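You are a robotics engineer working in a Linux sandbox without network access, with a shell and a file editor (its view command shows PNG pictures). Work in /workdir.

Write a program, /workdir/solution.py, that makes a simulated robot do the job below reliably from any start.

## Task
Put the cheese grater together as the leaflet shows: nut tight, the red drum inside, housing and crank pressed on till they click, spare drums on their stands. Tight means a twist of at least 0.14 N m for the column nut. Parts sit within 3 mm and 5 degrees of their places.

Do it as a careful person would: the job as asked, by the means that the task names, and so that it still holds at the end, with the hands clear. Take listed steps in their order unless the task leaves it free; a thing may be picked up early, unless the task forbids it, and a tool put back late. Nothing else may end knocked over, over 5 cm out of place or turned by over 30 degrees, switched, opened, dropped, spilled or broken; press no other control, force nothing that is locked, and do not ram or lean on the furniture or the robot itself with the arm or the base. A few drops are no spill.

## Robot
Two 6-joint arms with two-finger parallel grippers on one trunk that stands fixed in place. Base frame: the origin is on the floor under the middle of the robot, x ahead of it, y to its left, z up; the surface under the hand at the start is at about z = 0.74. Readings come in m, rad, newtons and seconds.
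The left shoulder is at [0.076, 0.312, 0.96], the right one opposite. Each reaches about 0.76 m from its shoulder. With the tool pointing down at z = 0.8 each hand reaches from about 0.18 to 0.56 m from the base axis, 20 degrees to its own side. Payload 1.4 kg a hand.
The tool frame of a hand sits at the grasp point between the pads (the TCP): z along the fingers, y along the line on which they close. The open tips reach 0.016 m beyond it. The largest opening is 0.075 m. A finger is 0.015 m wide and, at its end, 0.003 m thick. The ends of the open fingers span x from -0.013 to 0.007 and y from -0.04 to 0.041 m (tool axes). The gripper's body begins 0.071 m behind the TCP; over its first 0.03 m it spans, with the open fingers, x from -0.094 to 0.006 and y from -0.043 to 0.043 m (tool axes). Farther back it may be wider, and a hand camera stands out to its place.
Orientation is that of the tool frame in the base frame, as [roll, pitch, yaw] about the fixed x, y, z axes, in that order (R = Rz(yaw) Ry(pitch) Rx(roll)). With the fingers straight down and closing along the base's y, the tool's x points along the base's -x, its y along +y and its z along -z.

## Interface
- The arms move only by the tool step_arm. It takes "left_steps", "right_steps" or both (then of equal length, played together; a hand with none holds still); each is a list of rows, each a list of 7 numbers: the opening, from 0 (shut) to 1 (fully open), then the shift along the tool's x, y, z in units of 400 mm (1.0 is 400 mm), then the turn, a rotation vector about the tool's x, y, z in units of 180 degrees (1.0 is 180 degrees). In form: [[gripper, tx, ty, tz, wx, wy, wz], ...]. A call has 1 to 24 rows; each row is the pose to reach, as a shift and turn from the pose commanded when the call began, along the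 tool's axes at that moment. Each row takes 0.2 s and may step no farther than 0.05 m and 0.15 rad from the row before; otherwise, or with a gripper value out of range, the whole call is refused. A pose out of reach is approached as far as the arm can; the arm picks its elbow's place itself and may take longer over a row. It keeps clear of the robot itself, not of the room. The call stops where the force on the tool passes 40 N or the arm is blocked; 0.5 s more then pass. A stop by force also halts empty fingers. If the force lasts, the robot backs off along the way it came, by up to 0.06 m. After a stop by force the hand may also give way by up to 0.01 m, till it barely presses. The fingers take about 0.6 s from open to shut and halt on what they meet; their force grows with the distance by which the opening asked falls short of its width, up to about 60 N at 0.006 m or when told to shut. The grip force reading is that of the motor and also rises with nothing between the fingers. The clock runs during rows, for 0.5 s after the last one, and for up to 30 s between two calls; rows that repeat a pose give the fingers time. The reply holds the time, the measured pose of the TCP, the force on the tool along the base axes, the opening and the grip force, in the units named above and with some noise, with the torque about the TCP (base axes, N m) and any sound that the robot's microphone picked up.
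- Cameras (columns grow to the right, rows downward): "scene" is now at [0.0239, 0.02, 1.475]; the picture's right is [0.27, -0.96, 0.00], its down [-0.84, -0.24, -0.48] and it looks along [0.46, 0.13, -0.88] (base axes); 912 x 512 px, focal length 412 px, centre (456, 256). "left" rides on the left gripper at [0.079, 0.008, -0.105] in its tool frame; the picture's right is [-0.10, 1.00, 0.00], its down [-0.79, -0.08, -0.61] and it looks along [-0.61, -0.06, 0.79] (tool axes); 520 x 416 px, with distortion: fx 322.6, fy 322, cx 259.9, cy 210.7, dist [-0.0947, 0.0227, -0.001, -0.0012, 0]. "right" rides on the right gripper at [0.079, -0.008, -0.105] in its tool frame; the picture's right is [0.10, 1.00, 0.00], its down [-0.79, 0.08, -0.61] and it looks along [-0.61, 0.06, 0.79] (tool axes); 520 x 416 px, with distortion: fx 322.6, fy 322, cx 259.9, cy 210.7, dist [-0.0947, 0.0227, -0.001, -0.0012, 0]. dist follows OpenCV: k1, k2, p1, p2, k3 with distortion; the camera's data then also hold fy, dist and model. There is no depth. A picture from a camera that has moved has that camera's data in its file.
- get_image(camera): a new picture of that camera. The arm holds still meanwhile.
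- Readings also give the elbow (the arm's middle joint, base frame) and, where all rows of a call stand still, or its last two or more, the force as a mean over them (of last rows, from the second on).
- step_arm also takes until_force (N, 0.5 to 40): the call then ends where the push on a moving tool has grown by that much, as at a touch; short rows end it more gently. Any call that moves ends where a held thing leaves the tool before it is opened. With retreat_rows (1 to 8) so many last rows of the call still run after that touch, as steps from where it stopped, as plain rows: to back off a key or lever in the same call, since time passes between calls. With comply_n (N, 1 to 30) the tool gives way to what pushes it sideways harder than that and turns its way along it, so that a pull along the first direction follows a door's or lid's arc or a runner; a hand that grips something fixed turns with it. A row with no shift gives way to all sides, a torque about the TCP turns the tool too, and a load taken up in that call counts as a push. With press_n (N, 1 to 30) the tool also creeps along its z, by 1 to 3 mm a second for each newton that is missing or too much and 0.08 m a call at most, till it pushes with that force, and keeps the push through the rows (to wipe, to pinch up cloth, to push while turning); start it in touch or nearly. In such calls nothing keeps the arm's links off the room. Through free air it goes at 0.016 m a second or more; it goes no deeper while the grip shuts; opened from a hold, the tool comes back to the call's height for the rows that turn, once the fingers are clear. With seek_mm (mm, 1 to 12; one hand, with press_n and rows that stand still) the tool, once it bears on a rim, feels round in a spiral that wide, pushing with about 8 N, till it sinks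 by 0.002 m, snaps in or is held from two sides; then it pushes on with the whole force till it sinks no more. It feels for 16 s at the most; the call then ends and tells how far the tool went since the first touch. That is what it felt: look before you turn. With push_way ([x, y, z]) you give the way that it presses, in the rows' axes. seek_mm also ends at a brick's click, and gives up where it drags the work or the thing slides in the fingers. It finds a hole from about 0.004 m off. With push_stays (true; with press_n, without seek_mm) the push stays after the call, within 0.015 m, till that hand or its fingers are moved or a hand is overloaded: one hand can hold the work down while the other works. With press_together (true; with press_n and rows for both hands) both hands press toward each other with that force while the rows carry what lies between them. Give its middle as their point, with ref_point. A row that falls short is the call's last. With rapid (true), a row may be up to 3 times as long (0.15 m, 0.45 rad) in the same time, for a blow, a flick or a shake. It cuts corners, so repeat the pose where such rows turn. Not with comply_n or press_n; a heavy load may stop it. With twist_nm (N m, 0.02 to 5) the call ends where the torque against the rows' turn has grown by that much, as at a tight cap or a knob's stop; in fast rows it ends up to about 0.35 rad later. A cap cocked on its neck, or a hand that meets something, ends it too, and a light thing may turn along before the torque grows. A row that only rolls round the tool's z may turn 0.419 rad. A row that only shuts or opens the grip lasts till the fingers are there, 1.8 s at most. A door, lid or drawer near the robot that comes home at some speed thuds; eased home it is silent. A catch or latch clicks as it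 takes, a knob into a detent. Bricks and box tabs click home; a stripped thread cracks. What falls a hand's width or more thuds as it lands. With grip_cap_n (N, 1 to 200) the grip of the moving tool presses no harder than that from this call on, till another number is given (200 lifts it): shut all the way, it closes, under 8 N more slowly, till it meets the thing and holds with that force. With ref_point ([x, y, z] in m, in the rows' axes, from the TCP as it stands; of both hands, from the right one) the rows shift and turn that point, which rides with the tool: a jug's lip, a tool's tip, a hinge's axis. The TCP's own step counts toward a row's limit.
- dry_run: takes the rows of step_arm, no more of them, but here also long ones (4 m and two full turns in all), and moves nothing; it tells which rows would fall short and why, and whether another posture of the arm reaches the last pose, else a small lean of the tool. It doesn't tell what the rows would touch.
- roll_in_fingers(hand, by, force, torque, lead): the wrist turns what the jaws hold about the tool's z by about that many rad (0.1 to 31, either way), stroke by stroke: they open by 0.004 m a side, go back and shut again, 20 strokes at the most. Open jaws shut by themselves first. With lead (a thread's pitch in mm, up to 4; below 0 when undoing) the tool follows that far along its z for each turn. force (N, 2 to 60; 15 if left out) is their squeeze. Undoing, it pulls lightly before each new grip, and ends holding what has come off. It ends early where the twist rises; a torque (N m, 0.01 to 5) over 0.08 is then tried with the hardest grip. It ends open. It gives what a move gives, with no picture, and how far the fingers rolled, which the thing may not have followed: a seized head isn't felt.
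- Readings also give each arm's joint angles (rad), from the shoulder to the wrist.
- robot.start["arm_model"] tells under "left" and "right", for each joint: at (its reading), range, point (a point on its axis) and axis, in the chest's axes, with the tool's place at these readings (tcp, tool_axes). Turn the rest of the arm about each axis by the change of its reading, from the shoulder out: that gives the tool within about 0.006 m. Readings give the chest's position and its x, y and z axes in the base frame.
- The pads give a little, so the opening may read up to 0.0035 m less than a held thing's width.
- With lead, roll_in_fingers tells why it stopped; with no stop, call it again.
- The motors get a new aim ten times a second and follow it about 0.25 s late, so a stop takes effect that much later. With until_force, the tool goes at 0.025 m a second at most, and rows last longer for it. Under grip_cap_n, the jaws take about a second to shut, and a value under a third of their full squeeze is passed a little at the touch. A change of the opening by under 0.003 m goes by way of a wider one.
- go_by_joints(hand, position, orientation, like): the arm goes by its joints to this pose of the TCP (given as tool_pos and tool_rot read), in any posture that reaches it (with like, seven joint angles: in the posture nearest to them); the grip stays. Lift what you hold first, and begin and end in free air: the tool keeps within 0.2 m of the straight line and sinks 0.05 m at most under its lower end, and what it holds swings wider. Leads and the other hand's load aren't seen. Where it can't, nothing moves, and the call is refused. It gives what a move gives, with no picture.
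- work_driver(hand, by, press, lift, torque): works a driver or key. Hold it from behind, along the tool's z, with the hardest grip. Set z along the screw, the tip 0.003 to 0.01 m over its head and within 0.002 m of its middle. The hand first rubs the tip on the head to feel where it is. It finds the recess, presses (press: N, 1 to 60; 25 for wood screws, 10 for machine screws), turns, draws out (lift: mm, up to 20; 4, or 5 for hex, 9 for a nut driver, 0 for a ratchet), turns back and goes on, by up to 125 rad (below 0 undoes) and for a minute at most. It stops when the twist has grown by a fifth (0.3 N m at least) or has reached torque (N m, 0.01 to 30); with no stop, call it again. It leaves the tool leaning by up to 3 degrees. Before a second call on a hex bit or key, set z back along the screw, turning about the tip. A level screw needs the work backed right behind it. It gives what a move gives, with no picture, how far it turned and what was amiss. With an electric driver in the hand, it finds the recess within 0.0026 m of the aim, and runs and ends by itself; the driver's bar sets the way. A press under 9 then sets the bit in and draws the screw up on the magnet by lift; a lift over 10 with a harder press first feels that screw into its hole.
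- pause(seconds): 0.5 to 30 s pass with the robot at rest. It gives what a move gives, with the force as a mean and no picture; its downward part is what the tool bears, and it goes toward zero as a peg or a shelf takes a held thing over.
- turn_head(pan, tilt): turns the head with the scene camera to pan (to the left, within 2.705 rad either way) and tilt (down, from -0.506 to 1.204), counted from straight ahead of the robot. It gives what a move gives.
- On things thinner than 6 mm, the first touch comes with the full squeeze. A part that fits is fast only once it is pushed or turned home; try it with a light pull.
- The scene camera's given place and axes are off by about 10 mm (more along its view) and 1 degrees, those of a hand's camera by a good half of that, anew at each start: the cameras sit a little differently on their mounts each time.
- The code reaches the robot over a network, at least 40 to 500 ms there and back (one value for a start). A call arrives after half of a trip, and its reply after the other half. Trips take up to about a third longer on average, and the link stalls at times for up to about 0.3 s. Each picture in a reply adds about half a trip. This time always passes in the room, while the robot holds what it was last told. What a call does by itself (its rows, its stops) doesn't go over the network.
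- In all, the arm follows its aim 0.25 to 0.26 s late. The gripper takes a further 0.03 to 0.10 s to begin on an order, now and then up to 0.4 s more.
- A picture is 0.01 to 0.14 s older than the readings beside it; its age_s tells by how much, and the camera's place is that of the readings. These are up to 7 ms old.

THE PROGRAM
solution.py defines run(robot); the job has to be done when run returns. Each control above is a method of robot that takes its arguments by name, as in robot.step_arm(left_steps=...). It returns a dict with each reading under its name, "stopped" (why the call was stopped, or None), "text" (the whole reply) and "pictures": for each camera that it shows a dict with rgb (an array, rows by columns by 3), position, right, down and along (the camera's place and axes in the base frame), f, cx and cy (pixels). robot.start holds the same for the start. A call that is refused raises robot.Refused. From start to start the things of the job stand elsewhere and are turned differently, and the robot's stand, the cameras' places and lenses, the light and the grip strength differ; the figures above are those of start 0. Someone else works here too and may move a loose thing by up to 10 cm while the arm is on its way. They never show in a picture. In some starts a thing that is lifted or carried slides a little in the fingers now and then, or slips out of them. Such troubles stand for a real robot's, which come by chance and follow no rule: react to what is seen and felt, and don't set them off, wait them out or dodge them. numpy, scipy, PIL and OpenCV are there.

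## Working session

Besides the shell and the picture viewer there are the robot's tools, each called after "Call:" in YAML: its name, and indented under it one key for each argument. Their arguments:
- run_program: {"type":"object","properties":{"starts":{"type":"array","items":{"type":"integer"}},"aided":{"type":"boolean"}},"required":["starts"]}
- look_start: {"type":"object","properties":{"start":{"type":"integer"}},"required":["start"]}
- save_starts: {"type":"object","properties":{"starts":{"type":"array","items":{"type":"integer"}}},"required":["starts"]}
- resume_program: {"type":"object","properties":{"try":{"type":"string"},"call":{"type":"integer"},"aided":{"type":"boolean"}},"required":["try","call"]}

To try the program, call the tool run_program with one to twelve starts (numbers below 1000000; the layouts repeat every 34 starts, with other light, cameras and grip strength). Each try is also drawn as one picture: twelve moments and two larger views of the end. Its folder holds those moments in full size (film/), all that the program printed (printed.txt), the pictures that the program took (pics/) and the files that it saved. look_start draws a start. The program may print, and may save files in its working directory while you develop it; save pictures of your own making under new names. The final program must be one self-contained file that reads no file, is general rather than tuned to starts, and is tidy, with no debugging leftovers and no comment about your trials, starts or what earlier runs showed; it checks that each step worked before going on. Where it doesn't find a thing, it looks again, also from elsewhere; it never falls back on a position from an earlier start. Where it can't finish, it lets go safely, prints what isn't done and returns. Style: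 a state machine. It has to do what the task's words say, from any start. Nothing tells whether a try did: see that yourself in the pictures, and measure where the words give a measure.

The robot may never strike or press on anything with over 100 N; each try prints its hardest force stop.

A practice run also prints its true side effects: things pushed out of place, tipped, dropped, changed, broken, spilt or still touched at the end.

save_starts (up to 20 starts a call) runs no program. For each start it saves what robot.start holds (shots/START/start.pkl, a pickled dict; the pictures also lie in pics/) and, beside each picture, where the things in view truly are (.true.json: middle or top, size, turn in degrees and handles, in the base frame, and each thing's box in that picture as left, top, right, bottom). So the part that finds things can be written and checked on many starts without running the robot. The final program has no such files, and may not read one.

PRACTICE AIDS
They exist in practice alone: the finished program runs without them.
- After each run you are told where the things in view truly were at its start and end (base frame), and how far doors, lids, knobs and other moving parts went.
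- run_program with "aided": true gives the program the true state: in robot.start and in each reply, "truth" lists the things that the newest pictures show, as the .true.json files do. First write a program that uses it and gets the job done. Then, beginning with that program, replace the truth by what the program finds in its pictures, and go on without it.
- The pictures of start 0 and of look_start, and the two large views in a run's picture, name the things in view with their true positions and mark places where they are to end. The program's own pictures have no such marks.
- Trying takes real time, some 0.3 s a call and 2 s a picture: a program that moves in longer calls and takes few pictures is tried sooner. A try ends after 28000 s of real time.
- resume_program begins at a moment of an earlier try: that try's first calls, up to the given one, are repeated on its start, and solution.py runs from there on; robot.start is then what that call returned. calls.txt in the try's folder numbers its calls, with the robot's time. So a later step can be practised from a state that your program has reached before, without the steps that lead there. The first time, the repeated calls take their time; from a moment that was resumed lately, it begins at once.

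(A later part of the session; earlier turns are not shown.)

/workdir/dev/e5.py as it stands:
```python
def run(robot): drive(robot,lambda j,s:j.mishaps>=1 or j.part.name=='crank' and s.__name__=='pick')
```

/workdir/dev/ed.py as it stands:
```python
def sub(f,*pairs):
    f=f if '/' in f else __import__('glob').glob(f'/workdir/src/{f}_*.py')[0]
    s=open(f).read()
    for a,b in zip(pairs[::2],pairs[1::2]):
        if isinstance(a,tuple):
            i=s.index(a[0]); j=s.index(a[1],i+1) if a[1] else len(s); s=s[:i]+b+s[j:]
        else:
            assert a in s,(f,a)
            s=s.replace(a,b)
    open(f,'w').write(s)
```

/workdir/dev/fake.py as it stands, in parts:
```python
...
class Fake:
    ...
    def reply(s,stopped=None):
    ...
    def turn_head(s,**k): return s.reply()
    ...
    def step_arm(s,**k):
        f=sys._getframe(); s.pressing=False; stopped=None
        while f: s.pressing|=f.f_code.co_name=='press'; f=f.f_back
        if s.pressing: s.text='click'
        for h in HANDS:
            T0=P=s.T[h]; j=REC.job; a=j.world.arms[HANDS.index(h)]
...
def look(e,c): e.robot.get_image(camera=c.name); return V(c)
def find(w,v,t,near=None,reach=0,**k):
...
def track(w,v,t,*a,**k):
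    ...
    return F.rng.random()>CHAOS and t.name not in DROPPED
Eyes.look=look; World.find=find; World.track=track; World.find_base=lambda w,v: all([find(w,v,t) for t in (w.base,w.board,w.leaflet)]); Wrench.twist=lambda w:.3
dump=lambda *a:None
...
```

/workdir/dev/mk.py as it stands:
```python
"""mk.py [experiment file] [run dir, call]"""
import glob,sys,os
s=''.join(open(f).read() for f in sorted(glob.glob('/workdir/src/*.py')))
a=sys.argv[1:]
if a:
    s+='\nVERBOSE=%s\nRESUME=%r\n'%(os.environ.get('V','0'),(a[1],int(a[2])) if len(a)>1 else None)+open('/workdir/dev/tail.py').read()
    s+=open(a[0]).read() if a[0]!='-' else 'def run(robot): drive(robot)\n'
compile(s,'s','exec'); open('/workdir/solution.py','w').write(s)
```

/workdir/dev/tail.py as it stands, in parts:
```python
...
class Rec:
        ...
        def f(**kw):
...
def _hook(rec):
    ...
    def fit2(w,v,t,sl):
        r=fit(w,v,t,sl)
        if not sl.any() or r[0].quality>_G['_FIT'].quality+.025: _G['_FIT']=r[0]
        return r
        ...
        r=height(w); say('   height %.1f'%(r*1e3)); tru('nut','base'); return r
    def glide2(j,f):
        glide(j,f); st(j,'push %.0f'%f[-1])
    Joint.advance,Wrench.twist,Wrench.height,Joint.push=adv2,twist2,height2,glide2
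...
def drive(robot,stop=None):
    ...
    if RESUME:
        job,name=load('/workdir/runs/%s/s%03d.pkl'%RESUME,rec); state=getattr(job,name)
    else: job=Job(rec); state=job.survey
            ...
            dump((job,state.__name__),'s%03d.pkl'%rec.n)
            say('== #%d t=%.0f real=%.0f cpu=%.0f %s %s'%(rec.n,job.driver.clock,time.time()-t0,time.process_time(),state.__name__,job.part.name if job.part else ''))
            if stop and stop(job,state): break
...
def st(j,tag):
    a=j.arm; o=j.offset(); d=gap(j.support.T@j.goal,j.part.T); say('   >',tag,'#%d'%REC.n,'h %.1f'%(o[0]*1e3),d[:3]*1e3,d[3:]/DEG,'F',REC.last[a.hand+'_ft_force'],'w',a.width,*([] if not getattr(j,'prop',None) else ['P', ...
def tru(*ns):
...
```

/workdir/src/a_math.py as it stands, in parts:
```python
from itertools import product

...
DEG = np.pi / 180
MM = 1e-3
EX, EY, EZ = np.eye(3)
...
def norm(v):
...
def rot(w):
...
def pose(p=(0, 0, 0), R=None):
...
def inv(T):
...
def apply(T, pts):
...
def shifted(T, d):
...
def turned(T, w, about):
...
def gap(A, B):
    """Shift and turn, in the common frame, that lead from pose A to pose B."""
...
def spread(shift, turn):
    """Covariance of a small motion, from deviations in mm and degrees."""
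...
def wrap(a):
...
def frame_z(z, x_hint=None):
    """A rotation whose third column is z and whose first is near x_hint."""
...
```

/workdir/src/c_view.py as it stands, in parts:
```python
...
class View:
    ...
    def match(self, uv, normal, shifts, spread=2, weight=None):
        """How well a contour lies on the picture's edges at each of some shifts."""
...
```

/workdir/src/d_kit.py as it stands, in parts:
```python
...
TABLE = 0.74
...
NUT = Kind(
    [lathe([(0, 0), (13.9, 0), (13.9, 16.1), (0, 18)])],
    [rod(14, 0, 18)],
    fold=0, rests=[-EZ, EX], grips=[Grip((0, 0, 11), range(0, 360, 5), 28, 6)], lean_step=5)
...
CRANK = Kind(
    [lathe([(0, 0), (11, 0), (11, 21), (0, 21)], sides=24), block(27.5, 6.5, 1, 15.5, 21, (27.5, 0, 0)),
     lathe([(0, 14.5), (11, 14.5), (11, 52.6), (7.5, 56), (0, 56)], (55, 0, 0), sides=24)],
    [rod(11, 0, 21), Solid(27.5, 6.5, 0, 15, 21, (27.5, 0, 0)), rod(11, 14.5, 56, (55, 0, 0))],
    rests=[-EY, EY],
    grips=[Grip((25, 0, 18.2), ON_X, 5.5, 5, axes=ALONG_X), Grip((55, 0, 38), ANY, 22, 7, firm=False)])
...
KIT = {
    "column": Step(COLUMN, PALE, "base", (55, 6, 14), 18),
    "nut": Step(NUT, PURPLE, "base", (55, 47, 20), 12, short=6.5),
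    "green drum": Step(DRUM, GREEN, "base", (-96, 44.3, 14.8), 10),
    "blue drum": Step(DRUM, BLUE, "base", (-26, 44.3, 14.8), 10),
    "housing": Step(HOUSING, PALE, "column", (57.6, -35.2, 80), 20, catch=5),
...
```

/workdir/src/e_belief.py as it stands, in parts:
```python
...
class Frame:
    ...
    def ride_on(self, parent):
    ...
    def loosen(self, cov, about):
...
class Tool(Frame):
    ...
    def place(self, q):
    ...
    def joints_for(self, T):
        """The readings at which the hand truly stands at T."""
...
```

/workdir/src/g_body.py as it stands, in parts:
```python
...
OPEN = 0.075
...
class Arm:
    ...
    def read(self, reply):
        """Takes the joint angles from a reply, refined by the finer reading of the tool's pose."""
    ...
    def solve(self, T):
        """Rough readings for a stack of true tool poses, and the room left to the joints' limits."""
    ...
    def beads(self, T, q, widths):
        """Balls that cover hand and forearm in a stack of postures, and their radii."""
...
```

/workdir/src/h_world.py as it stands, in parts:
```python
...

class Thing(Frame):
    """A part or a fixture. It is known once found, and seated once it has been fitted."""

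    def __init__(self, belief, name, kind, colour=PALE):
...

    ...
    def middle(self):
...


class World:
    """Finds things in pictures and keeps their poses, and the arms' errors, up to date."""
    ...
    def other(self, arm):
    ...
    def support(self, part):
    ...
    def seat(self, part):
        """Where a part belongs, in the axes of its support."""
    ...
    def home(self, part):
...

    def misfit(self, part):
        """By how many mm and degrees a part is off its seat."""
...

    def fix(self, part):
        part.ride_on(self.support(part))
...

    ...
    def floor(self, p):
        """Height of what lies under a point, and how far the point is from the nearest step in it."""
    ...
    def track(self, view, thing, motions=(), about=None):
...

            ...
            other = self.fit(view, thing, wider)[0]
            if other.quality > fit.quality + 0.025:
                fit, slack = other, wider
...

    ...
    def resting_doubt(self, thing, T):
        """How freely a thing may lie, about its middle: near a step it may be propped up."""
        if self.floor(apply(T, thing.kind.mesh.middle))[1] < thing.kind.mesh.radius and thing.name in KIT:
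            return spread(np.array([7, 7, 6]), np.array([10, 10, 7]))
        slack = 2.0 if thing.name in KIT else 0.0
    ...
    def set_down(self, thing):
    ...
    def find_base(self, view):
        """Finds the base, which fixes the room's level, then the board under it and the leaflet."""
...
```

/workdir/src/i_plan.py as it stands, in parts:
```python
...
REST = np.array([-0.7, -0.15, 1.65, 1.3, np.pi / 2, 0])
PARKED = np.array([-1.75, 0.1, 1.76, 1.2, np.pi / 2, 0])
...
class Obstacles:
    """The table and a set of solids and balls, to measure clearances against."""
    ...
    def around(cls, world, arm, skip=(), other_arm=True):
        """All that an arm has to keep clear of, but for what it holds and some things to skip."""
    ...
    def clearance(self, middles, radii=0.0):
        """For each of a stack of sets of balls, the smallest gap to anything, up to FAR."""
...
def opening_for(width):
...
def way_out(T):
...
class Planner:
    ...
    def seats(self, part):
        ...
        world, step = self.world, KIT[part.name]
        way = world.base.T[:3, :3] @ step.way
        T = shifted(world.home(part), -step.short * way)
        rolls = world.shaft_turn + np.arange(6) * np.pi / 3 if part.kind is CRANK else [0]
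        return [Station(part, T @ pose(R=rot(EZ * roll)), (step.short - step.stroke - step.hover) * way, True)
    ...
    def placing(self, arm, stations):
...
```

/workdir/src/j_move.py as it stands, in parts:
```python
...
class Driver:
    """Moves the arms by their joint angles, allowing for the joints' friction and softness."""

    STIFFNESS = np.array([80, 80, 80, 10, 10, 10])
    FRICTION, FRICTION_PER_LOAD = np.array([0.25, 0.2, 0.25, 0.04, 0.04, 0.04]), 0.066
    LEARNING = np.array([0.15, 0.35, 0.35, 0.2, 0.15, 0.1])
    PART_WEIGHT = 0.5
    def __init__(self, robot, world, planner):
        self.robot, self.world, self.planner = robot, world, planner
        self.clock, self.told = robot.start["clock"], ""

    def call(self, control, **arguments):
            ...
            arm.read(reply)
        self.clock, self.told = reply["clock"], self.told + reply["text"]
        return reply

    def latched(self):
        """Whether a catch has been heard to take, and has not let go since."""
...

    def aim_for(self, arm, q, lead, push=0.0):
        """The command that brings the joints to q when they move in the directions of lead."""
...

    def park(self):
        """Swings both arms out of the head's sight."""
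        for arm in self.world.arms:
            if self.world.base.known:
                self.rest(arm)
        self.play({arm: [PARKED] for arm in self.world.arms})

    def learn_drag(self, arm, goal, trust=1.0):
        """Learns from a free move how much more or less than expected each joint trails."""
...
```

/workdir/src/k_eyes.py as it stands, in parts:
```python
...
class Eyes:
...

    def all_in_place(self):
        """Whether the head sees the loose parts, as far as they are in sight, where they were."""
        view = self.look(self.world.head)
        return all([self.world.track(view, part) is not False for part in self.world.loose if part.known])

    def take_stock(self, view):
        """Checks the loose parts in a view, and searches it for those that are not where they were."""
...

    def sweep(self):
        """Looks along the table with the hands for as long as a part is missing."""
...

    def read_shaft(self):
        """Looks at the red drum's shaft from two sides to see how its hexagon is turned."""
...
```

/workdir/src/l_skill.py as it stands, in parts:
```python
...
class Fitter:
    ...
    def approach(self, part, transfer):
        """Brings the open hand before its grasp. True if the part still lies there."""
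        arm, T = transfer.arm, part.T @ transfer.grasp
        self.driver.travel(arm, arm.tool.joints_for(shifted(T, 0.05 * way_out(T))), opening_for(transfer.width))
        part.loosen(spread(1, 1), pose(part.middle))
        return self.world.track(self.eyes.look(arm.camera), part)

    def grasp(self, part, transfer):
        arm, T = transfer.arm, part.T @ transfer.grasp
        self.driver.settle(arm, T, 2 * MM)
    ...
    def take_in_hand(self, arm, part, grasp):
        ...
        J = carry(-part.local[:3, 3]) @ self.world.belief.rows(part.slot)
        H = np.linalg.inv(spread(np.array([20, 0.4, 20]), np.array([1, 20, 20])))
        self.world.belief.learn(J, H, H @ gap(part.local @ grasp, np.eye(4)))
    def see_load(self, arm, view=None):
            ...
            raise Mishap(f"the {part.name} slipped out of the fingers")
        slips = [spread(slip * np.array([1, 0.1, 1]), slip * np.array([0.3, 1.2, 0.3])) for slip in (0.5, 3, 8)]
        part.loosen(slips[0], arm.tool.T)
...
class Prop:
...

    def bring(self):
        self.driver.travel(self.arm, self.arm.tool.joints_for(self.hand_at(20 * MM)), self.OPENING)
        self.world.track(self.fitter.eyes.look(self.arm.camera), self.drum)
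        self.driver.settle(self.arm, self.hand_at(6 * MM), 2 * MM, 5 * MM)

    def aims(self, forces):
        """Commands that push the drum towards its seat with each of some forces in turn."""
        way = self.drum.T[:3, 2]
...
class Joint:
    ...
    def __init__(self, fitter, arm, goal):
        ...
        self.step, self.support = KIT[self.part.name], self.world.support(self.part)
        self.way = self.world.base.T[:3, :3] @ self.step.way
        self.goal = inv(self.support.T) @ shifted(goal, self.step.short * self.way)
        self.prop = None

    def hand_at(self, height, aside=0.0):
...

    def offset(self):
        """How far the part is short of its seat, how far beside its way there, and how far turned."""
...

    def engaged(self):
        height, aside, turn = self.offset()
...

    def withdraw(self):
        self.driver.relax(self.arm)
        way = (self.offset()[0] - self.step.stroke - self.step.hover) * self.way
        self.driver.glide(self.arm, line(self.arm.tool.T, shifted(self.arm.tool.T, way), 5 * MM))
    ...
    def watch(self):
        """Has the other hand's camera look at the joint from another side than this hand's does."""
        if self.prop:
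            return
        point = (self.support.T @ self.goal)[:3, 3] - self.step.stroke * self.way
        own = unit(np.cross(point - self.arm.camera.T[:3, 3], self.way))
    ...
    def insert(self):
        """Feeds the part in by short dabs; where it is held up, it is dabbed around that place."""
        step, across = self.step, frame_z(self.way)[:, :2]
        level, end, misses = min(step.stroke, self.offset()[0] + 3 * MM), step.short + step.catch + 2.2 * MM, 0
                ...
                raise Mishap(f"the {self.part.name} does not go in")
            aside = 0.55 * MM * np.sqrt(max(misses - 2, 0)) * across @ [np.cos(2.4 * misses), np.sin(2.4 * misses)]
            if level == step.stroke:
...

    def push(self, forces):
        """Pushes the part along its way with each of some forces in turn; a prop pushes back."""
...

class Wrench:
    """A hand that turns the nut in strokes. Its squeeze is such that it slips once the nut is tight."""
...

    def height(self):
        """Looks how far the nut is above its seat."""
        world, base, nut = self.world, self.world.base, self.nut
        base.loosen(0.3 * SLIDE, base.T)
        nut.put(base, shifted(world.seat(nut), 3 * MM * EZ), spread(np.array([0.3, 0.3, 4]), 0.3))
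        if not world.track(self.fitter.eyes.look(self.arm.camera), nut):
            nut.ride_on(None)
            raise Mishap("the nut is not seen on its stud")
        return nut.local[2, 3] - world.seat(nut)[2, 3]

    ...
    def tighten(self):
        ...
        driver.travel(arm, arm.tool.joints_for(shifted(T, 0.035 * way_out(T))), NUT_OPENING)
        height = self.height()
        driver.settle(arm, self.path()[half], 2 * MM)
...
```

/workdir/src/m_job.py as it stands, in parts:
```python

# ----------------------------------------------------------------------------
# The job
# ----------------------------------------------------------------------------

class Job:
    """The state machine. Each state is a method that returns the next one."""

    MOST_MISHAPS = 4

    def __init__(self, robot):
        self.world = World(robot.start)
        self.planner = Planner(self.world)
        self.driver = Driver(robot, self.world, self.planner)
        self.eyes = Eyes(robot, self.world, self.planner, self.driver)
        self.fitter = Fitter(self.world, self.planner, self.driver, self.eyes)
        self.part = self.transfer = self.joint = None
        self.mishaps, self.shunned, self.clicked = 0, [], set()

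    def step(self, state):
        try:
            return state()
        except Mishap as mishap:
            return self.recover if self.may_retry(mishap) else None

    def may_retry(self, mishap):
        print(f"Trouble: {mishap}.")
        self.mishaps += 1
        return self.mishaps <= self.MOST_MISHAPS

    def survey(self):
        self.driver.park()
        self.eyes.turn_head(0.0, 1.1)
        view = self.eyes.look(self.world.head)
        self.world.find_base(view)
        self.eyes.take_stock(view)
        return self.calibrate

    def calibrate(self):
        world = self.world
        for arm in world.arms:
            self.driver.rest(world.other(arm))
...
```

```bash
cd /workdir && python3 - <<'E'
import sys,re; sys.path.insert(0,'dev')
from ed import sub
sub('i','world.shaft_turn + np.arange(6) * np.pi / 3','world.shaft_turn + np.arange(30, 360, 60) * DEG','way = world.base.T[:3, :3] @ step.way','way = world.way(part)')
sub('h',('    def misfit(self','    def fix(self'),'''    def way(self, part):
        return self.base.T[:3, :3] @ KIT[part.name].way

    def nearest_home(self, part):
        """Of the poses in which a part is at its place, the one that is nearest to it."""
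        D, fold = inv(self.home(part)) @ part.T, 0 if part.kind is CRANK else part.kind.fold
        roll = np.arctan2(D[1, 0] - D[0, 1], D[0, 0] + D[1, 1])
        return self.home(part) @ pose(R=rot(EZ * (roll - wrap(fold * roll) / fold if fold else roll)))

    def misfit(self, part):
        """By how many mm and degrees a part is off its place."""
        T = self.nearest_home(part)
        return norm(apply(T, part.kind.mesh.middle) - part.middle) / MM, norm(gap(T, part.T)[3:]) / DEG

    def engaged(self, part):
        """Whether a part has entered its seat."""
        d, way = gap(part.T, self.nearest_home(part)), self.way(part)
        entered = -0.012 < d[:3] @ way < KIT[part.name].stroke - 2 * MM
        return entered and norm(np.cross(d[:3], way)) < 5 * MM and norm(d[3:]) < 10 * DEG

''','other.quality > fit.quality + 0.025','other.quality > fit.quality + 0.05',
'''        if self.floor(apply(T, thing.kind.mesh.middle))[1] < thing.kind.mesh.radius and thing.name in KIT:
''','''        floor, edge = self.floor(apply(T, thing.kind.mesh.middle))
        if (edge < thing.kind.mesh.radius or floor > TABLE + 0.02) and thing.name in KIT:
''','near a step it may be propped up','on the base or near a step it may be propped up')
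sub('j','''self.clock, self.told = robot.start["clock"], ""''','self.latched = False',
'''        self.clock, self.told = reply["clock"], self.told + reply["text"]
''','''        for sound in re.findall(r"\\b(snap|click|pop)", reply["text"]):
            self.latched = sound != "pop"
''',('    def latched(self','    def aim_for'),'',
'''    """Moves the arms by their joint angles, allowing for the joints' friction and softness."""
''','''    """Moves the arms by their joint angles, allowing for the joints' friction and softness.

    `latched` tells that a catch has been heard to take and has not let go since.
    """
''',('    def park(self','    def learn_drag'),'''    def park(self):
        """Swings both arms out of the head's sight."""
        if self.world.base.known:
            for arm in sorted(self.world.arms, key=lambda arm: self.planner.path(arm, REST, arm.width) is None):
                self.rest(arm)
        self.play({arm: [PARKED] for arm in self.world.arms})

''')
sub('a','from itertools','import re\nfrom itertools')
sub('l','''        arm, T = transfer.arm, part.T @ transfer.grasp
        self.driver.travel(arm, arm.tool.joints_for(shifted(T, 0.05 * way_out(T))), opening_for(transfer.width))
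        part.loosen(spread(1, 1), pose(part.middle))
        return self.world.track(self.eyes.look(arm.camera), part)
''','''        arm, T = transfer.arm, part.T @ transfer.grasp
        self.driver.travel(arm, arm.tool.joints_for(shifted(T, 0.05 * way_out(T))), opening_for(transfer.width))
        part.loosen(spread(1, 1), pose(part.middle))
        seen = self.world.track(self.eyes.look(arm.camera), part, [SHOVE], pose(part.middle))
        moved = gap(T, part.T @ transfer.grasp)
        return seen and norm(moved[:3]) < 8 * MM and norm(moved[3:]) < 8 * DEG
''','np.array([1, 20, 20])))','np.array([0.6, 20, 1.5])))',
'[spread(slip * np.array([1, 0.1, 1]), slip * np.array([0.3, 1.2, 0.3]))','[spread(slip * np.array([1, 0.1, 1]), slip * np.array([0.1, 1.2, 0.1]))',
('''    def engaged(self):''','''    def withdraw'''),'',
'''        self.way = self.world.base.T[:3, :3] @ self.step.way
        self.goal = inv(self.support.T) @ shifted(goal, self.step.short * self.way)
        self.prop = None
''','''        self.way, self.goal = self.world.way(self.part), inv(self.support.T) @ goal
''',('''    def offset(self):''','''    def withdraw'''),'''    def height(self):
        """How far the part is short of its seat."""
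        return gap(self.part.T, self.support.T @ self.goal)[:3] @ self.way

    def aside(self, misses):
        """A place on a spiral across the way in."""
        return 0.55 * MM * np.sqrt(max(misses - 2, 0)) * frame_z(self.way) @ rot(EZ * 2.4 * misses) @ EX

''','self.offset()[0]','self.height()','''        if self.prop:
            return
''','','step, across = self.step, frame_z(self.way)[:, :2]','step = self.step',
'aside = 0.55 * MM * np.sqrt(max(misses - 2, 0)) * across @ [np.cos(2.4 * misses), np.sin(2.4 * misses)]','aside = self.aside(misses)',
('''    def push(self, forces):''','''class Wrench'''),'''    def aims(self, forces, rolls=0.0):
        """Commands that push the part along its way with each of some forces, and roll it about that way."""
        T, axle = self.hand_at(self.height()), (self.support.T @ self.goal)[:3, 3]
        poses = [turned(T, roll * self.way, axle) for roll in np.broadcast_to(rolls, len(forces))]
        return {self.arm: self.driver.aims(self.arm, poses, np.outer(forces, self.way))}

    def push(self, forces, rolls=0.0):
        self.driver.play(self.aims(np.array(forces, float), rolls))

    def press(self):
        """Presses the part on, harder and harder, till it clicks; if it stays silent, a light pull tries it."""
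        for force in range(6, 25, 4):
            self.push([force - 3, force - 1, force])
            if self.driver.latched:
                break
        self.push([force / 2, 0])
        if not self.driver.latched:
            self.push([-1.5, -3, -3])
            self.driver.latched = self.height() < 4 * MM
        self.driver.relax(self.arm)
        if not self.driver.latched:
            raise Mishap(f"the {self.part.name} does not click")

    def fit(self):
        self.insert()
        if self.step.catch:
            self.press()
        self.fitter.let_go(self.arm)


class CrankJoint(Joint):
    """The crank on its way onto the shaft, while the other hand keeps the drum from giving way."""

    MOST_DABS, ON = 12, 6.5 * MM

    def __init__(self, fitter, arm, goal):
        super().__init__(fitter, arm, goal)
        self.prop = None

    def aims(self, forces, rolls=0.0):
        return {**super().aims(forces, rolls), self.prop.arm: self.prop.aims(forces.clip(0) + Prop.LIGHT)}

    def leeway(self, most):
        """How far, up to some angle, the hand has room to roll the crank about the shaft."""
        arm, rolls = self.arm, np.linspace(0, most, 9)
        axle = (self.support.T @ self.goal)[:3, 3]
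        T = np.array([turned(self.hand_at(5 * MM), roll * self.way, axle) for roll in rolls[1:]])
        q, room = arm.solve(T)
        clear = Obstacles.around(self.world, arm).clearance(*arm.beads(T, q, arm.width))
        return rolls[np.cumprod((room > 0.02) & (clear > -2 * MM)).sum()]

    def worm_on(self, most):
        """Rocks the crank on the end of the shaft till the hexagons mate. True if they do."""
        roll = 0.0
        self.push([1, 2, 3, 3])
        for way in (1, -1):
            if self.height() > self.ON:
                last, roll = roll, self.leeway(way * most)
                rolls = np.linspace(last, roll, 2 + int(abs(roll - last) / (3 * DEG)))
                self.push(np.full(len(rolls), 3), rolls)
        if self.height() <= self.ON:
            self.goal = self.goal @ pose(R=rot(-EZ * roll))
        return self.height() <= self.ON

    def insert(self):
        for misses in range(self.MOST_DABS):
            if self.height() > self.ON:
                self.driver.settle(self.arm, self.hand_at(self.step.stroke + 5 * MM, self.aside(misses)), step=5 * MM)
                self.fitter.see_load(self.arm)
                self.advance(self.step.stroke - 3 * MM, self.aside(misses))
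            if self.worm_on((12 + 18 * (misses % 2)) * DEG):
                return
            self.push([1.5, 0])
        raise Mishap("the crank does not go on")

    def fit(self):
        self.prop = Prop(self.fitter, self.world.other(self.arm))
        self.prop.bring()
        self.prop.push(Prop.LIGHT)
        super().fit()
        self.prop.leave()


''')
sub('h','''

class Thing(Frame)''','''SHOVE = spread(np.array([8, 8, 0]), np.array([0, 0, 6]))


class Thing(Frame)''')
sub('k',('''    def all_in_place''','''    def take_stock'''),'''    def all_in_place(self):
        """Whether the head sees the base and the loose parts, as far as they are in sight, where they were."""
        world, view = self.world, self.look(self.world.head)
        return all([world.track(view, thing) is not False for thing in (world.base, *world.loose) if thing.known])

''',('''    def sweep(self''','''    def read_shaft'''),'''    def sweep(self, wanted, first=()):
        """Looks at some points, and then along the table, with the hands for as long as a wanted part is missing."""
        spots = [(x, -0.03, 0.03) for x in (0.15, 0.36, 0.0, -0.15, -0.36, -0.52, 0.52)]
        for point in [*first, *apply(self.world.board.T, spots)]:
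            if all(part.known for part in wanted):
                return
            view = self.look_at(self.nearer_arm(point), point, 0.3, lambda sight: 4 * np.abs(sight[:, 2] + 0.85))
            if view is not None:
                self.take_stock(view)

''')
open('src/m_job.py','w').write('''

# ----------------------------------------------------------------------------
# The job
# ----------------------------------------------------------------------------

class Job:
    """The state machine. Each state is a method that returns the next one, or None at the end."""

    MOST_MISHAPS, MOST_REVIEWS = 7, 3

    def __init__(self, robot):
        self.world = World(robot.start)
        self.planner = Planner(self.world)
        self.driver = Driver(robot, self.world, self.planner)
        self.eyes = Eyes(robot, self.world, self.planner, self.driver)
        self.fitter = Fitter(self.world, self.planner, self.driver, self.eyes)
        self.part = self.transfer = self.joint = None
        self.mishaps = self.reviews = 0
        self.shunned = []

    def step(self, state):
        try:
            return state()
        except (Mishap, np.linalg.LinAlgError) as mishap:
            return self.retry(self.recover, mishap)

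    def retry(self, state, trouble):
        print(f"Trouble: {trouble}.")
        self.mishaps += 1
        return state if self.mishaps <= self.MOST_MISHAPS else self.finish

    def survey(self):
        """Finds the base and the parts with the head's camera."""
        self.driver.park()
        for pan, tilt in ((0.0, 1.1), (0.25, 0.95), (-0.25, 0.95), (0.0, 1.2)):
            self.eyes.turn_head(pan, tilt)
            view = self.eyes.look(self.world.head)
            if self.world.find_base(view):
                self.eyes.take_stock(view)
                return self.calibrate
        raise Mishap("the base is nowhere to be seen")

    def calibrate(self):
        world = self.world
        for arm in world.arms:
            self.driver.rest(world.other(arm))
            self.eyes.calibrate(arm)
        self.eyes.sweep(world.loose)
        world.clutter = np.array([world.parts[name].middle[:2] for name in ("red drum", "crank")])
        return self.choose

    def choose(self):
        """Takes up the leaflet's next step."""
        self.part = next((part for part in self.world.parts.values() if not part.seated), None)
        self.mishaps, self.shunned, self.driver.latched = 0, [], False
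        if self.part is None:
            return self.review
        return self.inspect if self.part.known and self.eyes.all_in_place() else self.search

    def search(self):
        world, part = self.world, self.part
        self.driver.park()
        view = self.eyes.look(world.head)
        if world.track(view, world.base) is False:
            world.find(view, world.base, world.base.middle, 0.12)
        self.eyes.take_stock(view)
        self.eyes.sweep([part], [np.r_[part.middle[:2], TABLE + 0.03]] * (self.transfer is not None))
        if not part.known:
            raise Mishap(f"the {part.name} is nowhere to be seen")
        return self.inspect

    def inspect(self):
        """Sees from close by how the part lies."""
        world, part = self.world, self.part
        if part.kind is CRANK:
            self.eyes.read_shaft()
        view = self.eyes.look_at(self.eyes.nearer_arm(part.middle), part.middle, 0.14 + 1.6 * part.kind.mesh.radius,
                                 lambda sight: 4 * np.abs(sight[:, 2] + 0.78), [part])
        if view is not None and not (world.find(view, part, part.middle) or world.find(view, part, part.middle, 0.12)):
            part.known = False
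            raise Mishap(f"the {part.name} is not where it was")
        return self.plan

    def plan(self):
        self.transfer = self.planner.transfer(self.part, self.shunned)
        if self.transfer is None or len(self.shunned) > 2 * self.MOST_MISHAPS:
            raise Mishap(f"no hand can take the {self.part.name} to its place")
        return self.pick

    def pick(self):
        self.driver.rest(self.world.other(self.transfer.arm))
        if not self.fitter.approach(self.part, self.transfer):
            raise Mishap(f"the {self.part.name} is not where it was")
        self.shunned.append((self.transfer.arm, self.transfer.family))
        self.fitter.grasp(self.part, self.transfer)
        return self.carry

    def carry(self):
        """Takes the part to its seat, or to a stopover from which it can be taken there."""
        world, part, arm, target = self.world, self.part, self.transfer.arm, self.transfer.target
        joint = CrankJoint if part.kind is CRANK else Joint
        if world.engaged(part):
            self.joint = joint(self.fitter, arm, world.nearest_home(part))
            return self.fit
        self.fitter.lift(arm)
        for _ in range(2 * target.seat):
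            goal = self.planner.placing(arm, self.planner.seats(part))
            if goal is not None:
                self.joint = joint(self.fitter, arm, shifted(goal, KIT[part.name].short * world.way(part)))
                if self.joint.bring():
                    return self.fit
        self.joint = None
        self.fitter.set_down(arm, None if target.seat else target)
        return self.inspect

    def fit(self):
        self.joint.fit()
        self.joint = None
        return {"nut": self.tighten, "red drum": self.push_home}.get(self.part.name, self.verify)

    def tighten(self):
        wrench = Wrench(self.fitter, self.part)
        wrench.tighten()
        self.fitter.back_off(wrench.arm)
        self.world.fix(self.part)
        return self.choose

    def push_home(self):
        prop = Prop(self.fitter, self.world.arms[0])
        prop.bring()
        prop.push(Prop.LIGHT + min(self.mishaps, 3))
        prop.leave()
        self.part.local = self.world.nearest_home(self.part)
        self.part.loosen(spread(np.array([0.5, 0.5, 2]), 0.5), self.part.T)
        return self.verify

    def verify(self):
        """Looks, from several sides if need be, whether the part is at its place."""
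        world, part, arm, seen = self.world, self.part, self.transfer.arm, False
        for attempt in range(3):
            view = self.eyes.look_again(arm, part) if attempt else self.eyes.look(arm.camera)
            if view is not None and world.track(view, part, [spread(3, 3), spread(8, 8)], pose(part.middle)):
                seen, (shift, turn) = True, world.misfit(part)
                if part.kind is NUT and world.engaged(part):
                    return self.tighten
                if shift < 2.6 and turn < 4 and (self.driver.latched or not KIT[part.name].catch):
                    world.fix(part)
                    return self.choose
        if not seen:
            part.known = False
            raise Mishap(f"the {part.name} is not seen at its place")
        nearly = part.name == "red drum" and world.engaged(part) and world.misfit(part)[0] < 20
        return self.retry(self.push_home if nearly else self.plan, f"the {part.name} is not home")

    def review(self):
        """Clears the hands away and checks that the parts which merely stand there still do."""
        world = self.world
        self.driver.park()
        view = self.eyes.look(world.head)
        self.reviews += 1
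        for part in (world.parts[name] for name in ("green drum", "blue drum", "pusher", "cup")):
            if self.reviews < self.MOST_REVIEWS and world.track(view, part, [spread(2, 1)], pose(part.middle)) is False:
                self.part, part.seated = part, False
                part.ride_on(None)
                return self.verify
        return self.finish

    def free_hands(self):
        """A part that is held is left in its seat if it has entered that, and else put down."""
        joint, self.joint = self.joint, None
        for arm in sorted(self.world.arms, key=lambda arm: arm.load is None):
            if arm.load is not None:
                self.driver.grip(arm, 0.0)
            if arm.holding and not (joint and joint.entered()):
                if joint and joint.near():
                    joint.withdraw()
                self.fitter.set_down(arm)
            elif arm.opening < OPEN:
                self.fitter.let_go(arm)

    def recover(self):
        world, part = self.world, self.part
        self.free_hands()
        if part is None:
            return self.calibrate if world.base.known else self.survey
        if part.known and world.misfit(part)[0] < KIT[part.name].stroke / MM + 8:
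            return self.verify
        return self.search

    def finish(self):
        for step in (self.free_hands, self.driver.park):
            try:
                step()
            except Mishap as mishap:
                print(f"Trouble: {mishap}.")
        missing = [part.name for part in self.world.parts.values() if not part.seated]
        print("Not done: " + ", ".join(missing) + "." if missing else "The grater is assembled.")


def run(robot):
    job = Job(robot)
    state = job.survey
    while state is not None:
        state = job.step(state)
''')
sub('l','''    def bring(self):
        self.driver.travel(self.arm, self.arm.tool.joints_for(self.hand_at(self.step.stroke + self.step.hover)))
        self.fitter.see_load(self.arm)
''','''    def bring(self):
        """Carries the part to the start of its way in. False if it has turned in the fingers meanwhile."""
        T = self.hand_at(self.step.stroke + self.step.hover)
        self.driver.travel(self.arm, self.arm.tool.joints_for(T))
        self.fitter.see_load(self.arm)
        return norm(gap(T, self.hand_at(0))[3:]) < 4 * DEG
''','''    def withdraw(self):''','''    def near(self):
        return norm(gap(self.part.T, self.support.T @ self.goal)[:3]) < self.step.stroke + self.step.hover

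    def entered(self):
        """Whether the part is so far in that it stays there by itself."""
        return self.driver.latched or self.world.engaged(self.part) and self.height() < 0.4 * self.step.stroke + self.step.short

    def withdraw(self):''')
sub('/workdir/dev/tail.py','job.driver.clock',"rec.last.get('clock',0)",'def glide2(j,f):\n        glide(j,f); st(j,\'push %.0f\'%f[-1])',"def glide2(j,f,r=0.):\n        glide(j,f,r); st(j,'push %.0f roll %.0f'%(f[-1],np.ravel(r)[-1]/DEG))",'o=j.offset();','o=[j.height()];','.quality+.025','.quality+.05')
sub('/workdir/dev/fake.py',"f.f_code.co_name=='press'","f.f_code.co_name in ('press','push','worm_on')","if s.pressing: s.text='click'","if s.pressing: s.text='click'\n        if s.pressing and REC.job.joint: p=REC.job.part; p.local=inv(p.parent.T)@REC.job.world.nearest_home(p)")
E
python3 dev/mk.py -; (OMP_NUM_THREADS=1 timeout 300 python3 dev/fake.py '[4,12]' & OMP_NUM_THREADS=1 timeout 300 python3 dev/fake.py '[20,29]'; wait)
```

```text
20 t=315 calls 165 cpu 10 ['crank', 'chute', 'pusher', 'cup'] ["AttributeError: 'V' object has no attribute 'focal'"]
4 t=347 calls 178 cpu 16 ['crank', 'chute', 'pusher', 'cup'] ["AttributeError: 'V' object has no attribute 'focal'"]
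29 t=330 calls 173 cpu 8 ['crank', 'chute', 'pusher', 'cup'] ["AttributeError: 'V' object has no attribute 'focal'"]
12 t=344 calls 172 cpu 11 ['crank', 'chute', 'pusher', 'cup'] ["AttributeError: 'V' object has no attribute 'focal'"]
```

```bash
cd /workdir && sed -i 's/^Eyes.look=look;/World.shaft_vote=lambda w,v: np.exp(6j*F.rng.random()); Eyes.look=look;/' dev/fake.py; (OMP_NUM_THREADS=1 timeout 560 python3 dev/fake.py 'range(0,34,2)' & OMP_NUM_THREADS=1 timeout 560 python3 dev/fake.py 'range(1,34,2)'; wait) | cut -c1-260
```

```text
0 t=513 calls 265 cpu 13 [] ['PRINT The grater is assembled.']
1 t=504 calls 272 cpu 21 [] ['PRINT The grater is assembled.']
2 t=558 calls 294 cpu 16 [] ['PRINT The grater is assembled.']
3 t=512 calls 270 cpu 21 [] ['PRINT The grater is assembled.']
4 t=543 calls 286 cpu 24 [] ['PRINT The grater is assembled.']
5 t=533 calls 275 cpu 19 [] ['PRINT The grater is assembled.']
6 t=551 calls 289 cpu 17 [] ['PRINT The grater is assembled.']
8 t=525 calls 275 cpu 15 [] ['PRINT The grater is assembled.']
7 t=565 calls 294 cpu 28 [] ['PRINT The grater is assembled.']
10 t=534 calls 275 cpu 17 [] ['PRINT The grater is assembled.']
12 t=559 calls 286 cpu 21 [] ['PRINT The grater is assembled.']
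9 t=639 calls 343 cpu 39 [] ['PRINT The grater is assembled.']
14 t=527 calls 272 cpu 23 [] ['PRINT The grater is assembled.']
16 t=557 calls 288 cpu 16 [] ['PRINT The grater is assembled.']
11 t=570 calls 295 cpu 35 [] ['PRINT The grater is assembled.']
13 t=559 calls 291 cpu 13 [] ['PRINT The grater is assembled.']
18 t=598 calls 315 cpu 31 [] ['PRINT The grater is assembled.']
15 t=546 calls 287 cpu 28 [] ['PRINT The grater is assembled.']
20 t=493 calls 258 cpu 16 [] ['PRINT The grater is assembled.']
17 t=540 calls 278 cpu 15 [] ['PRINT The grater is assembled.']
22 t=515 calls 261 cpu 15 [] ['PRINT The grater is assembled.']
24 t=532 calls 275 cpu 16 [] ['PRINT The grater is assembled.']
26 t=537 calls 280 cpu 18 [] ['PRINT The grater is assembled.']
28 t=524 calls 272 cpu 16 [] ['PRINT The grater is assembled.']
30 t=486 calls 258 cpu 14 [] ['PRINT The grater is assembled.']
32 t=568 calls 299 cpu 23 [] ['PRINT The grater is assembled.']
19 t=341 calls 155 cpu 130 ['housing', 'red drum', 'crank', 'chute', 'pusher', 'cup'] ['PRINT Trouble: no hand can take the housing to its place.', 'PRINT Trouble: no hand can take the housing to its place.', 'PRINT Trouble: no hand can take the housing to its
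21 t=490 calls 259 cpu 12 [] ['PRINT The grater is assembled.']
23 t=523 calls 284 cpu 18 [] ['PRINT The grater is assembled.']
25 t=537 calls 279 cpu 14 [] ['PRINT The grater is assembled.']
27 t=567 calls 298 cpu 15 [] ['PRINT The grater is assembled.']
29 t=539 calls 284 cpu 15 [] ['PRINT The grater is assembled.']
31 t=528 calls 276 cpu 20 [] ['PRINT The grater is assembled.']
33 t=535 calls 274 cpu 17 [] ['PRINT The grater is assembled.']
```

```bash
cd /workdir && echo "def run(robot): drive(robot,lambda j,s:j.mishaps>=4)" > dev/e5.py && python3 dev/mk.py dev/e5.py; cat > dev/sum.py <<'E'
"""sum.py [n runs | prefix]: one line per part"""
import sys,glob,re,os
a=sys.argv[1] if len(sys.argv)>1 else sorted(os.listdir('/workdir/runs'))[-1][:3]
os.system('date')
for r in sorted(glob.glob(f'/workdir/runs/{a}*')):
    print('####',os.path.basename(r)); o=''; dabs=0; part='-'
    if not os.path.exists(r+'/o.txt'): print(open(r+'/printed.txt').read()[-600:]); continue
    for l in open(r+'/o.txt'):
        m=re.match(r'== #(\d+) t=(\d+).*cpu=\d+ (\w+) ?(.*)',l)
        if m:
            n,t,s,p=m.groups()
            if s=='choose': o+=(' d%d'%dabs if dabs else '')+' |'; dabs=0
            elif p!=part: part=p; o+=' %s#%s'%(p[:3].upper(),n)
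            if s=='search': o+=' search'
        elif 'plan ' in l: w=l.split(); o+=' %s%s%s'%(w[1][0],w[3],'' if 'seat True' in l else '*')
        elif '> to' in l: dabs+=1
        elif 'misfit' in l: w=l.split(); o+=' (%s,%s)'%(w[1],w[3])
        elif 'PRINT' in l: o+=' [#%s %s]'%(n,l[6:].replace('Trouble: ','').replace('; the commanded pose is now the measured one','').strip()[:90])
        elif 'heard' in l: o+=' <%s>'%re.search(r"heard: ([^']*)",l).group(1)
        elif 'NOTE stopped' in l: o+=' <stop%s>'%l.split()[0]
        elif 'Error' in l: o+=' !!'+l.strip()
    print(o,'t=',t)
E
```

```text
(no output)
```

Call:
run_program:
  starts: [37,44,55,64]
  aided: true

```text
start 37: the program ran to its end; ended at 637 s after 277 calls; force stops 0; side effects: none; picture: runs/024_start37/film.png
truly, at the start (base frame, m): grater column middle [0.285, -0.411, 0.795], turned -93.0 degrees; coarse drum middle [0.307, 0.232, 0.784], turned 26.0 degrees; fine drum middle [0.298, 0.379, 0.802], turned -46.0 degrees; medium drum middle [0.489, 0.251, 0.802], turned 16.0 degrees; feed chute middle [0.454, -0.257, 0.779], turned 64.0 degrees; food pusher middle [0.262, 0.079, 0.793], turned -164.0 degrees; catch cup middle [0.446, 0.432, 0.778], turned -72.0 degrees; column nut middle [0.303, -0.006, 0.761], turned 135.0 degrees; grater housing middle [0.438, -0.376, 0.801], turned -4.0 degrees; grater crank middle [0.3, -0.216, 0.763], turned 0.0 degrees; grater board middle [0.397, 0.012, 0.759], turned -90.0 degrees; grater base middle [0.452, 0.012, 0.768], turned -90.0 degrees; grater leaflet middle [0.687, 0.044, 0.873], turned -87.0 degrees
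truly, at the end (base frame, m): grater column middle [0.458, -0.043, 0.809], turned -90.0 degrees; coarse drum middle [0.417, -0.048, 0.883], turned 180.0 degrees; fine drum middle [0.496, 0.107, 0.816], turned 114.0 degrees; medium drum middle [0.496, 0.038, 0.816], turned -6.0 degrees; feed chute middle [0.454, -0.257, 0.779], turned 64.0 degrees; food pusher middle [0.262, 0.079, 0.793], turned -164.0 degrees; catch cup middle [0.446, 0.432, 0.778], turned -72.0 degrees; column nut middle [0.499, -0.043, 0.781], turned -111.0 degrees; grater housing middle [0.417, -0.046, 0.881], turned -90.0 degrees; grater crank middle [0.413, -0.112, 0.857], turned -177.0 degrees; grater base middle [0.452, 0.012, 0.768], turned -90.0 degrees; grater board middle [0.397, 0.012, 0.759], turned -90.0 degrees; grater leaflet middle [0.687, 0.044, 0.873], turned -87.0 degrees; green napkin middle [0.349, 0.683, 0.76], its own corners [[0.371, 0.668, 0.74], [0.333, 0.563, 0.741], [0.396, 0.643, 0.751], [0.332, 0.827, 0.741]], 18% lying open

start 44: the program ran to its end; ended at 836 s after 312 calls; force stops 0; side effects: none; picture: runs/024_start44/film.png
truly, at the start (base frame, m): grater column middle [0.426, -0.202, 0.795], turned 104.0 degrees; coarse drum middle [0.307, 0.232, 0.784], turned 72.0 degrees; fine drum middle [0.408, 0.254, 0.802], turned 11.0 degrees; medium drum middle [0.507, 0.294, 0.802], turned -48.0 degrees; feed chute middle [0.234, -0.093, 0.779], turned 25.0 degrees; food pusher middle [0.294, 0.345, 0.793], turned 144.0 degrees; catch cup middle [0.394, 0.426, 0.778], turned -131.0 degrees; column nut middle [0.339, 0.052, 0.761], turned 161.0 degrees; grater housing middle [0.469, -0.362, 0.801], turned 23.0 degrees; grater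 crank middle [0.3, -0.216, 0.763], turned 0.0 degrees; grater board middle [0.397, 0.012, 0.759], turned -90.0 degrees; grater base middle [0.452, 0.012, 0.768], turned -90.0 degrees; green napkin middle [0.349, 0.683, 0.76], its own corners [[0.371, 0.668, 0.74], [0.333, 0.563, 0.741], [0.396, 0.643, 0.751], [0.332, 0.827, 0.741]], 18% lying open
truly, at the end (base frame, m): grater column middle [0.458, -0.043, 0.809], turned -90.0 degrees; coarse drum middle [0.417, -0.047, 0.883], turned 179.0 degrees; fine drum middle [0.496, 0.107, 0.816], turned 180.0 degrees; medium drum middle [0.495, 0.037, 0.816], turned -106.0 degrees; feed chute middle [0.417, -0.042, 0.946], turned -90.0 degrees; food pusher middle [0.294, 0.345, 0.793], turned 144.0 degrees; catch cup middle [0.394, 0.426, 0.778], turned -132.0 degrees; column nut middle [0.499, -0.043, 0.781], turned -118.0 degrees; grater housing middle [0.417, -0.046, 0.881], turned -90.0 degrees; grater crank middle [0.421, -0.111, 0.857], turned -3.0 degrees; grater base middle [0.452, 0.012, 0.768], turned -90.0 degrees; grater board middle [0.397, 0.012, 0.759], turned -90.0 degrees; grater leaflet middle [0.686, 0.046, 0.873], turned -93.0 degrees; green napkin middle [0.349, 0.683, 0.76], its own corners [[0.371, 0.668, 0.74], [0.333, 0.563, 0.741], [0.396, 0.643, 0.751], [0.332, 0.827, 0.741]], 18% lying open

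start 55: the program ran to its end; ended at 616 s after 282 calls; force stops 0; side effects: gr chute is still touched; picture: runs/024_start55/film.png
truly, at the start (base frame, m): grater column middle [0.458, -0.283, 0.795], turned -90.0 degrees; coarse drum middle [0.307, 0.132, 0.784], turned 11.0 degrees; fine drum middle [0.507, 0.19, 0.802], turned -16.0 degrees; medium drum middle [0.274, 0.252, 0.802], turned -107.0 degrees; feed chute middle [0.287, -0.538, 0.775], turned 119.0 degrees; food pusher middle [0.293, -0.063, 0.793], turned -169.0 degrees; catch cup middle [0.459, 0.324, 0.778], turned -147.0 degrees; column nut middle [0.38, 0.118, 0.761], turned 133.0 degrees; grater housing middle [0.471, -0.504, 0.801], turned 105.0 degrees; grater crank middle [0.3, -0.316, 0.763], turned 0.0 degrees; green napkin middle [0.349, 0.583, 0.76], its own corners [[0.371, 0.568, 0.74], [0.333, 0.463, 0.741], [0.396, 0.543, 0.751], [0.332, 0.727, 0.741]], 18% lying open; grater board middle [0.397, -0.088, 0.759], turned -90.0 degrees; grater base middle [0.452, -0.088, 0.768], turned -90.0 degrees; red striped towel middle [0.605, 0.532, 0.759], its own corners [[0.579, 0.619, 0.753], [0.514, 0.499, 0.741], [0.592, 0.423, 0.742], [0.778, 0.572, 0.742]], 31% lying open
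truly, at the end (base frame, m): grater column middle [0.457, -0.143, 0.809], turned -90.0 degrees; coarse drum middle [0.416, -0.147, 0.883], turned 179.0 degrees; fine drum middle [0.495, 0.008, 0.816], turned -9.0 degrees; medium drum middle [0.495, -0.063, 0.816], turned -92.0 degrees; feed chute middle [0.38, -0.28, 0.82], turned 120.0 degrees; food pusher middle [0.293, -0.063, 0.793], turned -169.0 degrees; catch cup middle [0.459, 0.324, 0.778], turned -147.0 degrees; column nut middle [0.497, -0.143, 0.781], turned -59.0 degrees; grater housing middle [0.416, -0.146, 0.881], turned -90.0 degrees; grater crank middle [0.418, -0.211, 0.856], turned -4.0 degrees; grater board middle [0.397, -0.088, 0.759], turned -90.0 degrees; grater base middle [0.451, -0.088, 0.768], turned -90.0 degrees; green napkin middle [0.349, 0.583, 0.76], its own corners [[0.371, 0.568, 0.74], [0.333, 0.463, 0.741], [0.396, 0.543, 0.751], [0.332, 0.727, 0.741]], 18% lying open; grater leaflet middle [0.767, -0.066, 0.873], turned -109.0 degrees

start 64: the program ran to its end; ended at 760 s after 319 calls; force stops 0; side effects: none; picture: runs/024_start64/film.png
truly, at the start (base frame, m): grater column middle [0.473, -0.133, 0.795], turned -122.0 degrees; coarse drum middle [0.307, 0.332, 0.784], turned 3.0 degrees; fine drum middle [0.457, 0.314, 0.802], turned 22.0 degrees; medium drum middle [0.275, 0.452, 0.802], turned -83.0 degrees; feed chute middle [0.287, -0.338, 0.775], turned -175.0 degrees; food pusher middle [0.425, 0.621, 0.761], turned -166.0 degrees; catch cup middle [0.46, 0.475, 0.778], turned 97.0 degrees; column nut middle [0.239, -0.229, 0.761], turned 153.0 degrees; grater housing middle [0.426, -0.244, 0.801], turned 5.0 degrees; grater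 crank middle [0.299, -0.116, 0.763], turned 0.0 degrees; grater board middle [0.397, 0.112, 0.759], turned -90.0 degrees; grater base middle [0.452, 0.112, 0.768], turned -90.0 degrees; green napkin middle [0.35, 0.783, 0.76], its own corners [[0.371, 0.768, 0.74], [0.333, 0.662, 0.741], [0.396, 0.743, 0.751], [0.332, 0.927, 0.741]], 18% lying open
truly, at the end (base frame, m): grater column middle [0.458, 0.059, 0.809], turned -90.0 degrees; coarse drum middle [0.418, 0.055, 0.883], turned 180.0 degrees; fine drum middle [0.496, 0.21, 0.816], turned -1.0 degrees; medium drum middle [0.496, 0.139, 0.816], turned -143.0 degrees; feed chute middle [0.418, 0.059, 0.946], turned -90.0 degrees; catch cup middle [0.46, 0.475, 0.778], turned 97.0 degrees; column nut middle [0.499, 0.059, 0.781], turned -149.0 degrees; grater housing middle [0.417, 0.056, 0.881], turned -90.0 degrees; grater crank middle [0.421, -0.009, 0.857], turned -5.0 degrees; grater base middle [0.452, 0.114, 0.768], turned -90.0 degrees; grater board middle [0.397, 0.112, 0.759], turned -90.0 degrees; grater leaflet middle [0.745, 0.021, 0.873], turned -96.0 degrees
```

```bash
cd /workdir && python3 dev/sum.py
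```

```text
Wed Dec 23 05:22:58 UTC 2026
#### 024_start37
 #0 | COL#24 r1 (0.4,0.3) d2 | NUT#42 r1 d1 | GRE#126 l0 (1.7,0.5) d1 | BLU#145 l20 (0.9,0.1) d1 | HOU#166 [#166 the housing is not where it was.] search r20 <snap> (1.0,0.9) d2 | RED#197 l30 (1.2,0.1) d5 | CRA#226 r1 <snap> [#258 the crank is not home.] (4.2,5.5) r22 [#263 the crank is not where it was.] [#270 the crank is not seen at its place.] (3.8,8.7) [#275 a pose was out of reach.] t= 637
#### 024_start44
 #0 | COL#24 r0 (1.0,0.9) d2 | NUT#44 r0 d1 | GRE#125 l0 (1.9,0.4) d1 | BLU#145 l20 (1.0,0.2) d1 | HOU#162 r0* r20 <snap> (0.9,1.6) d2 | RED#199 l30 (0.6,0.3) d5 | CRA#226 r2 <snap> (1.4,1.4) d1 | CHU#258 r40 [#274 the chute is not home.] (4.1,0.3) r20 [#285 the chute is not home.] (4.0,0.5) r29 [#296 the chute is not home.] (3.8,0.5) r30 [#307 the chute is not home.] (4.2,0.7) t= 835
#### 024_start55
 #0 | COL#24 r0 (0.5,0.3) d4 | NUT#52 r11 d1 | GRE#132 l20 (1.3,0.3) d1 | BLU#151 l30 (0.8,0.3) d2 | HOU#170 r11 <snap> (1.4,1.4) d1 | RED#193 l29 (1.9,0.3) d6 | CRA#221 r2 <snap> (1.6,3.3) d1 | CHU#254 [#257 no hand can take the chute to its place.] search [#263 the chute is not where it was.] search r16 [#277 the chute is not seen in the hand.] [#279 the chute is not seen in the hand.] t= 616
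#### 024_start64
 #0 | COL#24 r20 (1.1,1.1) d2 | NUT#44 r25 <stop#124> <stop#125> d1 | GRE#130 l1 (0.9,0.4) d2 | BLU#152 l0 (1.6,0.3) d1 | HOU#172 r30 <snap> (1.2,1.9) d2 | RED#196 l20 (1.3,0.3) d6 | CRA#228 r2 <snap> (2.2,2.4) d1 | CHU#259 r23 [#278 the chute is not home.] (4.3,0.5) l19 [#291 the chute is not home.] (3.6,0.7) l29 [#302 the chute is not home.] (3.4,0.6) l30 [#314 the chute is not home.] (4.1,0.5) t= 760
```

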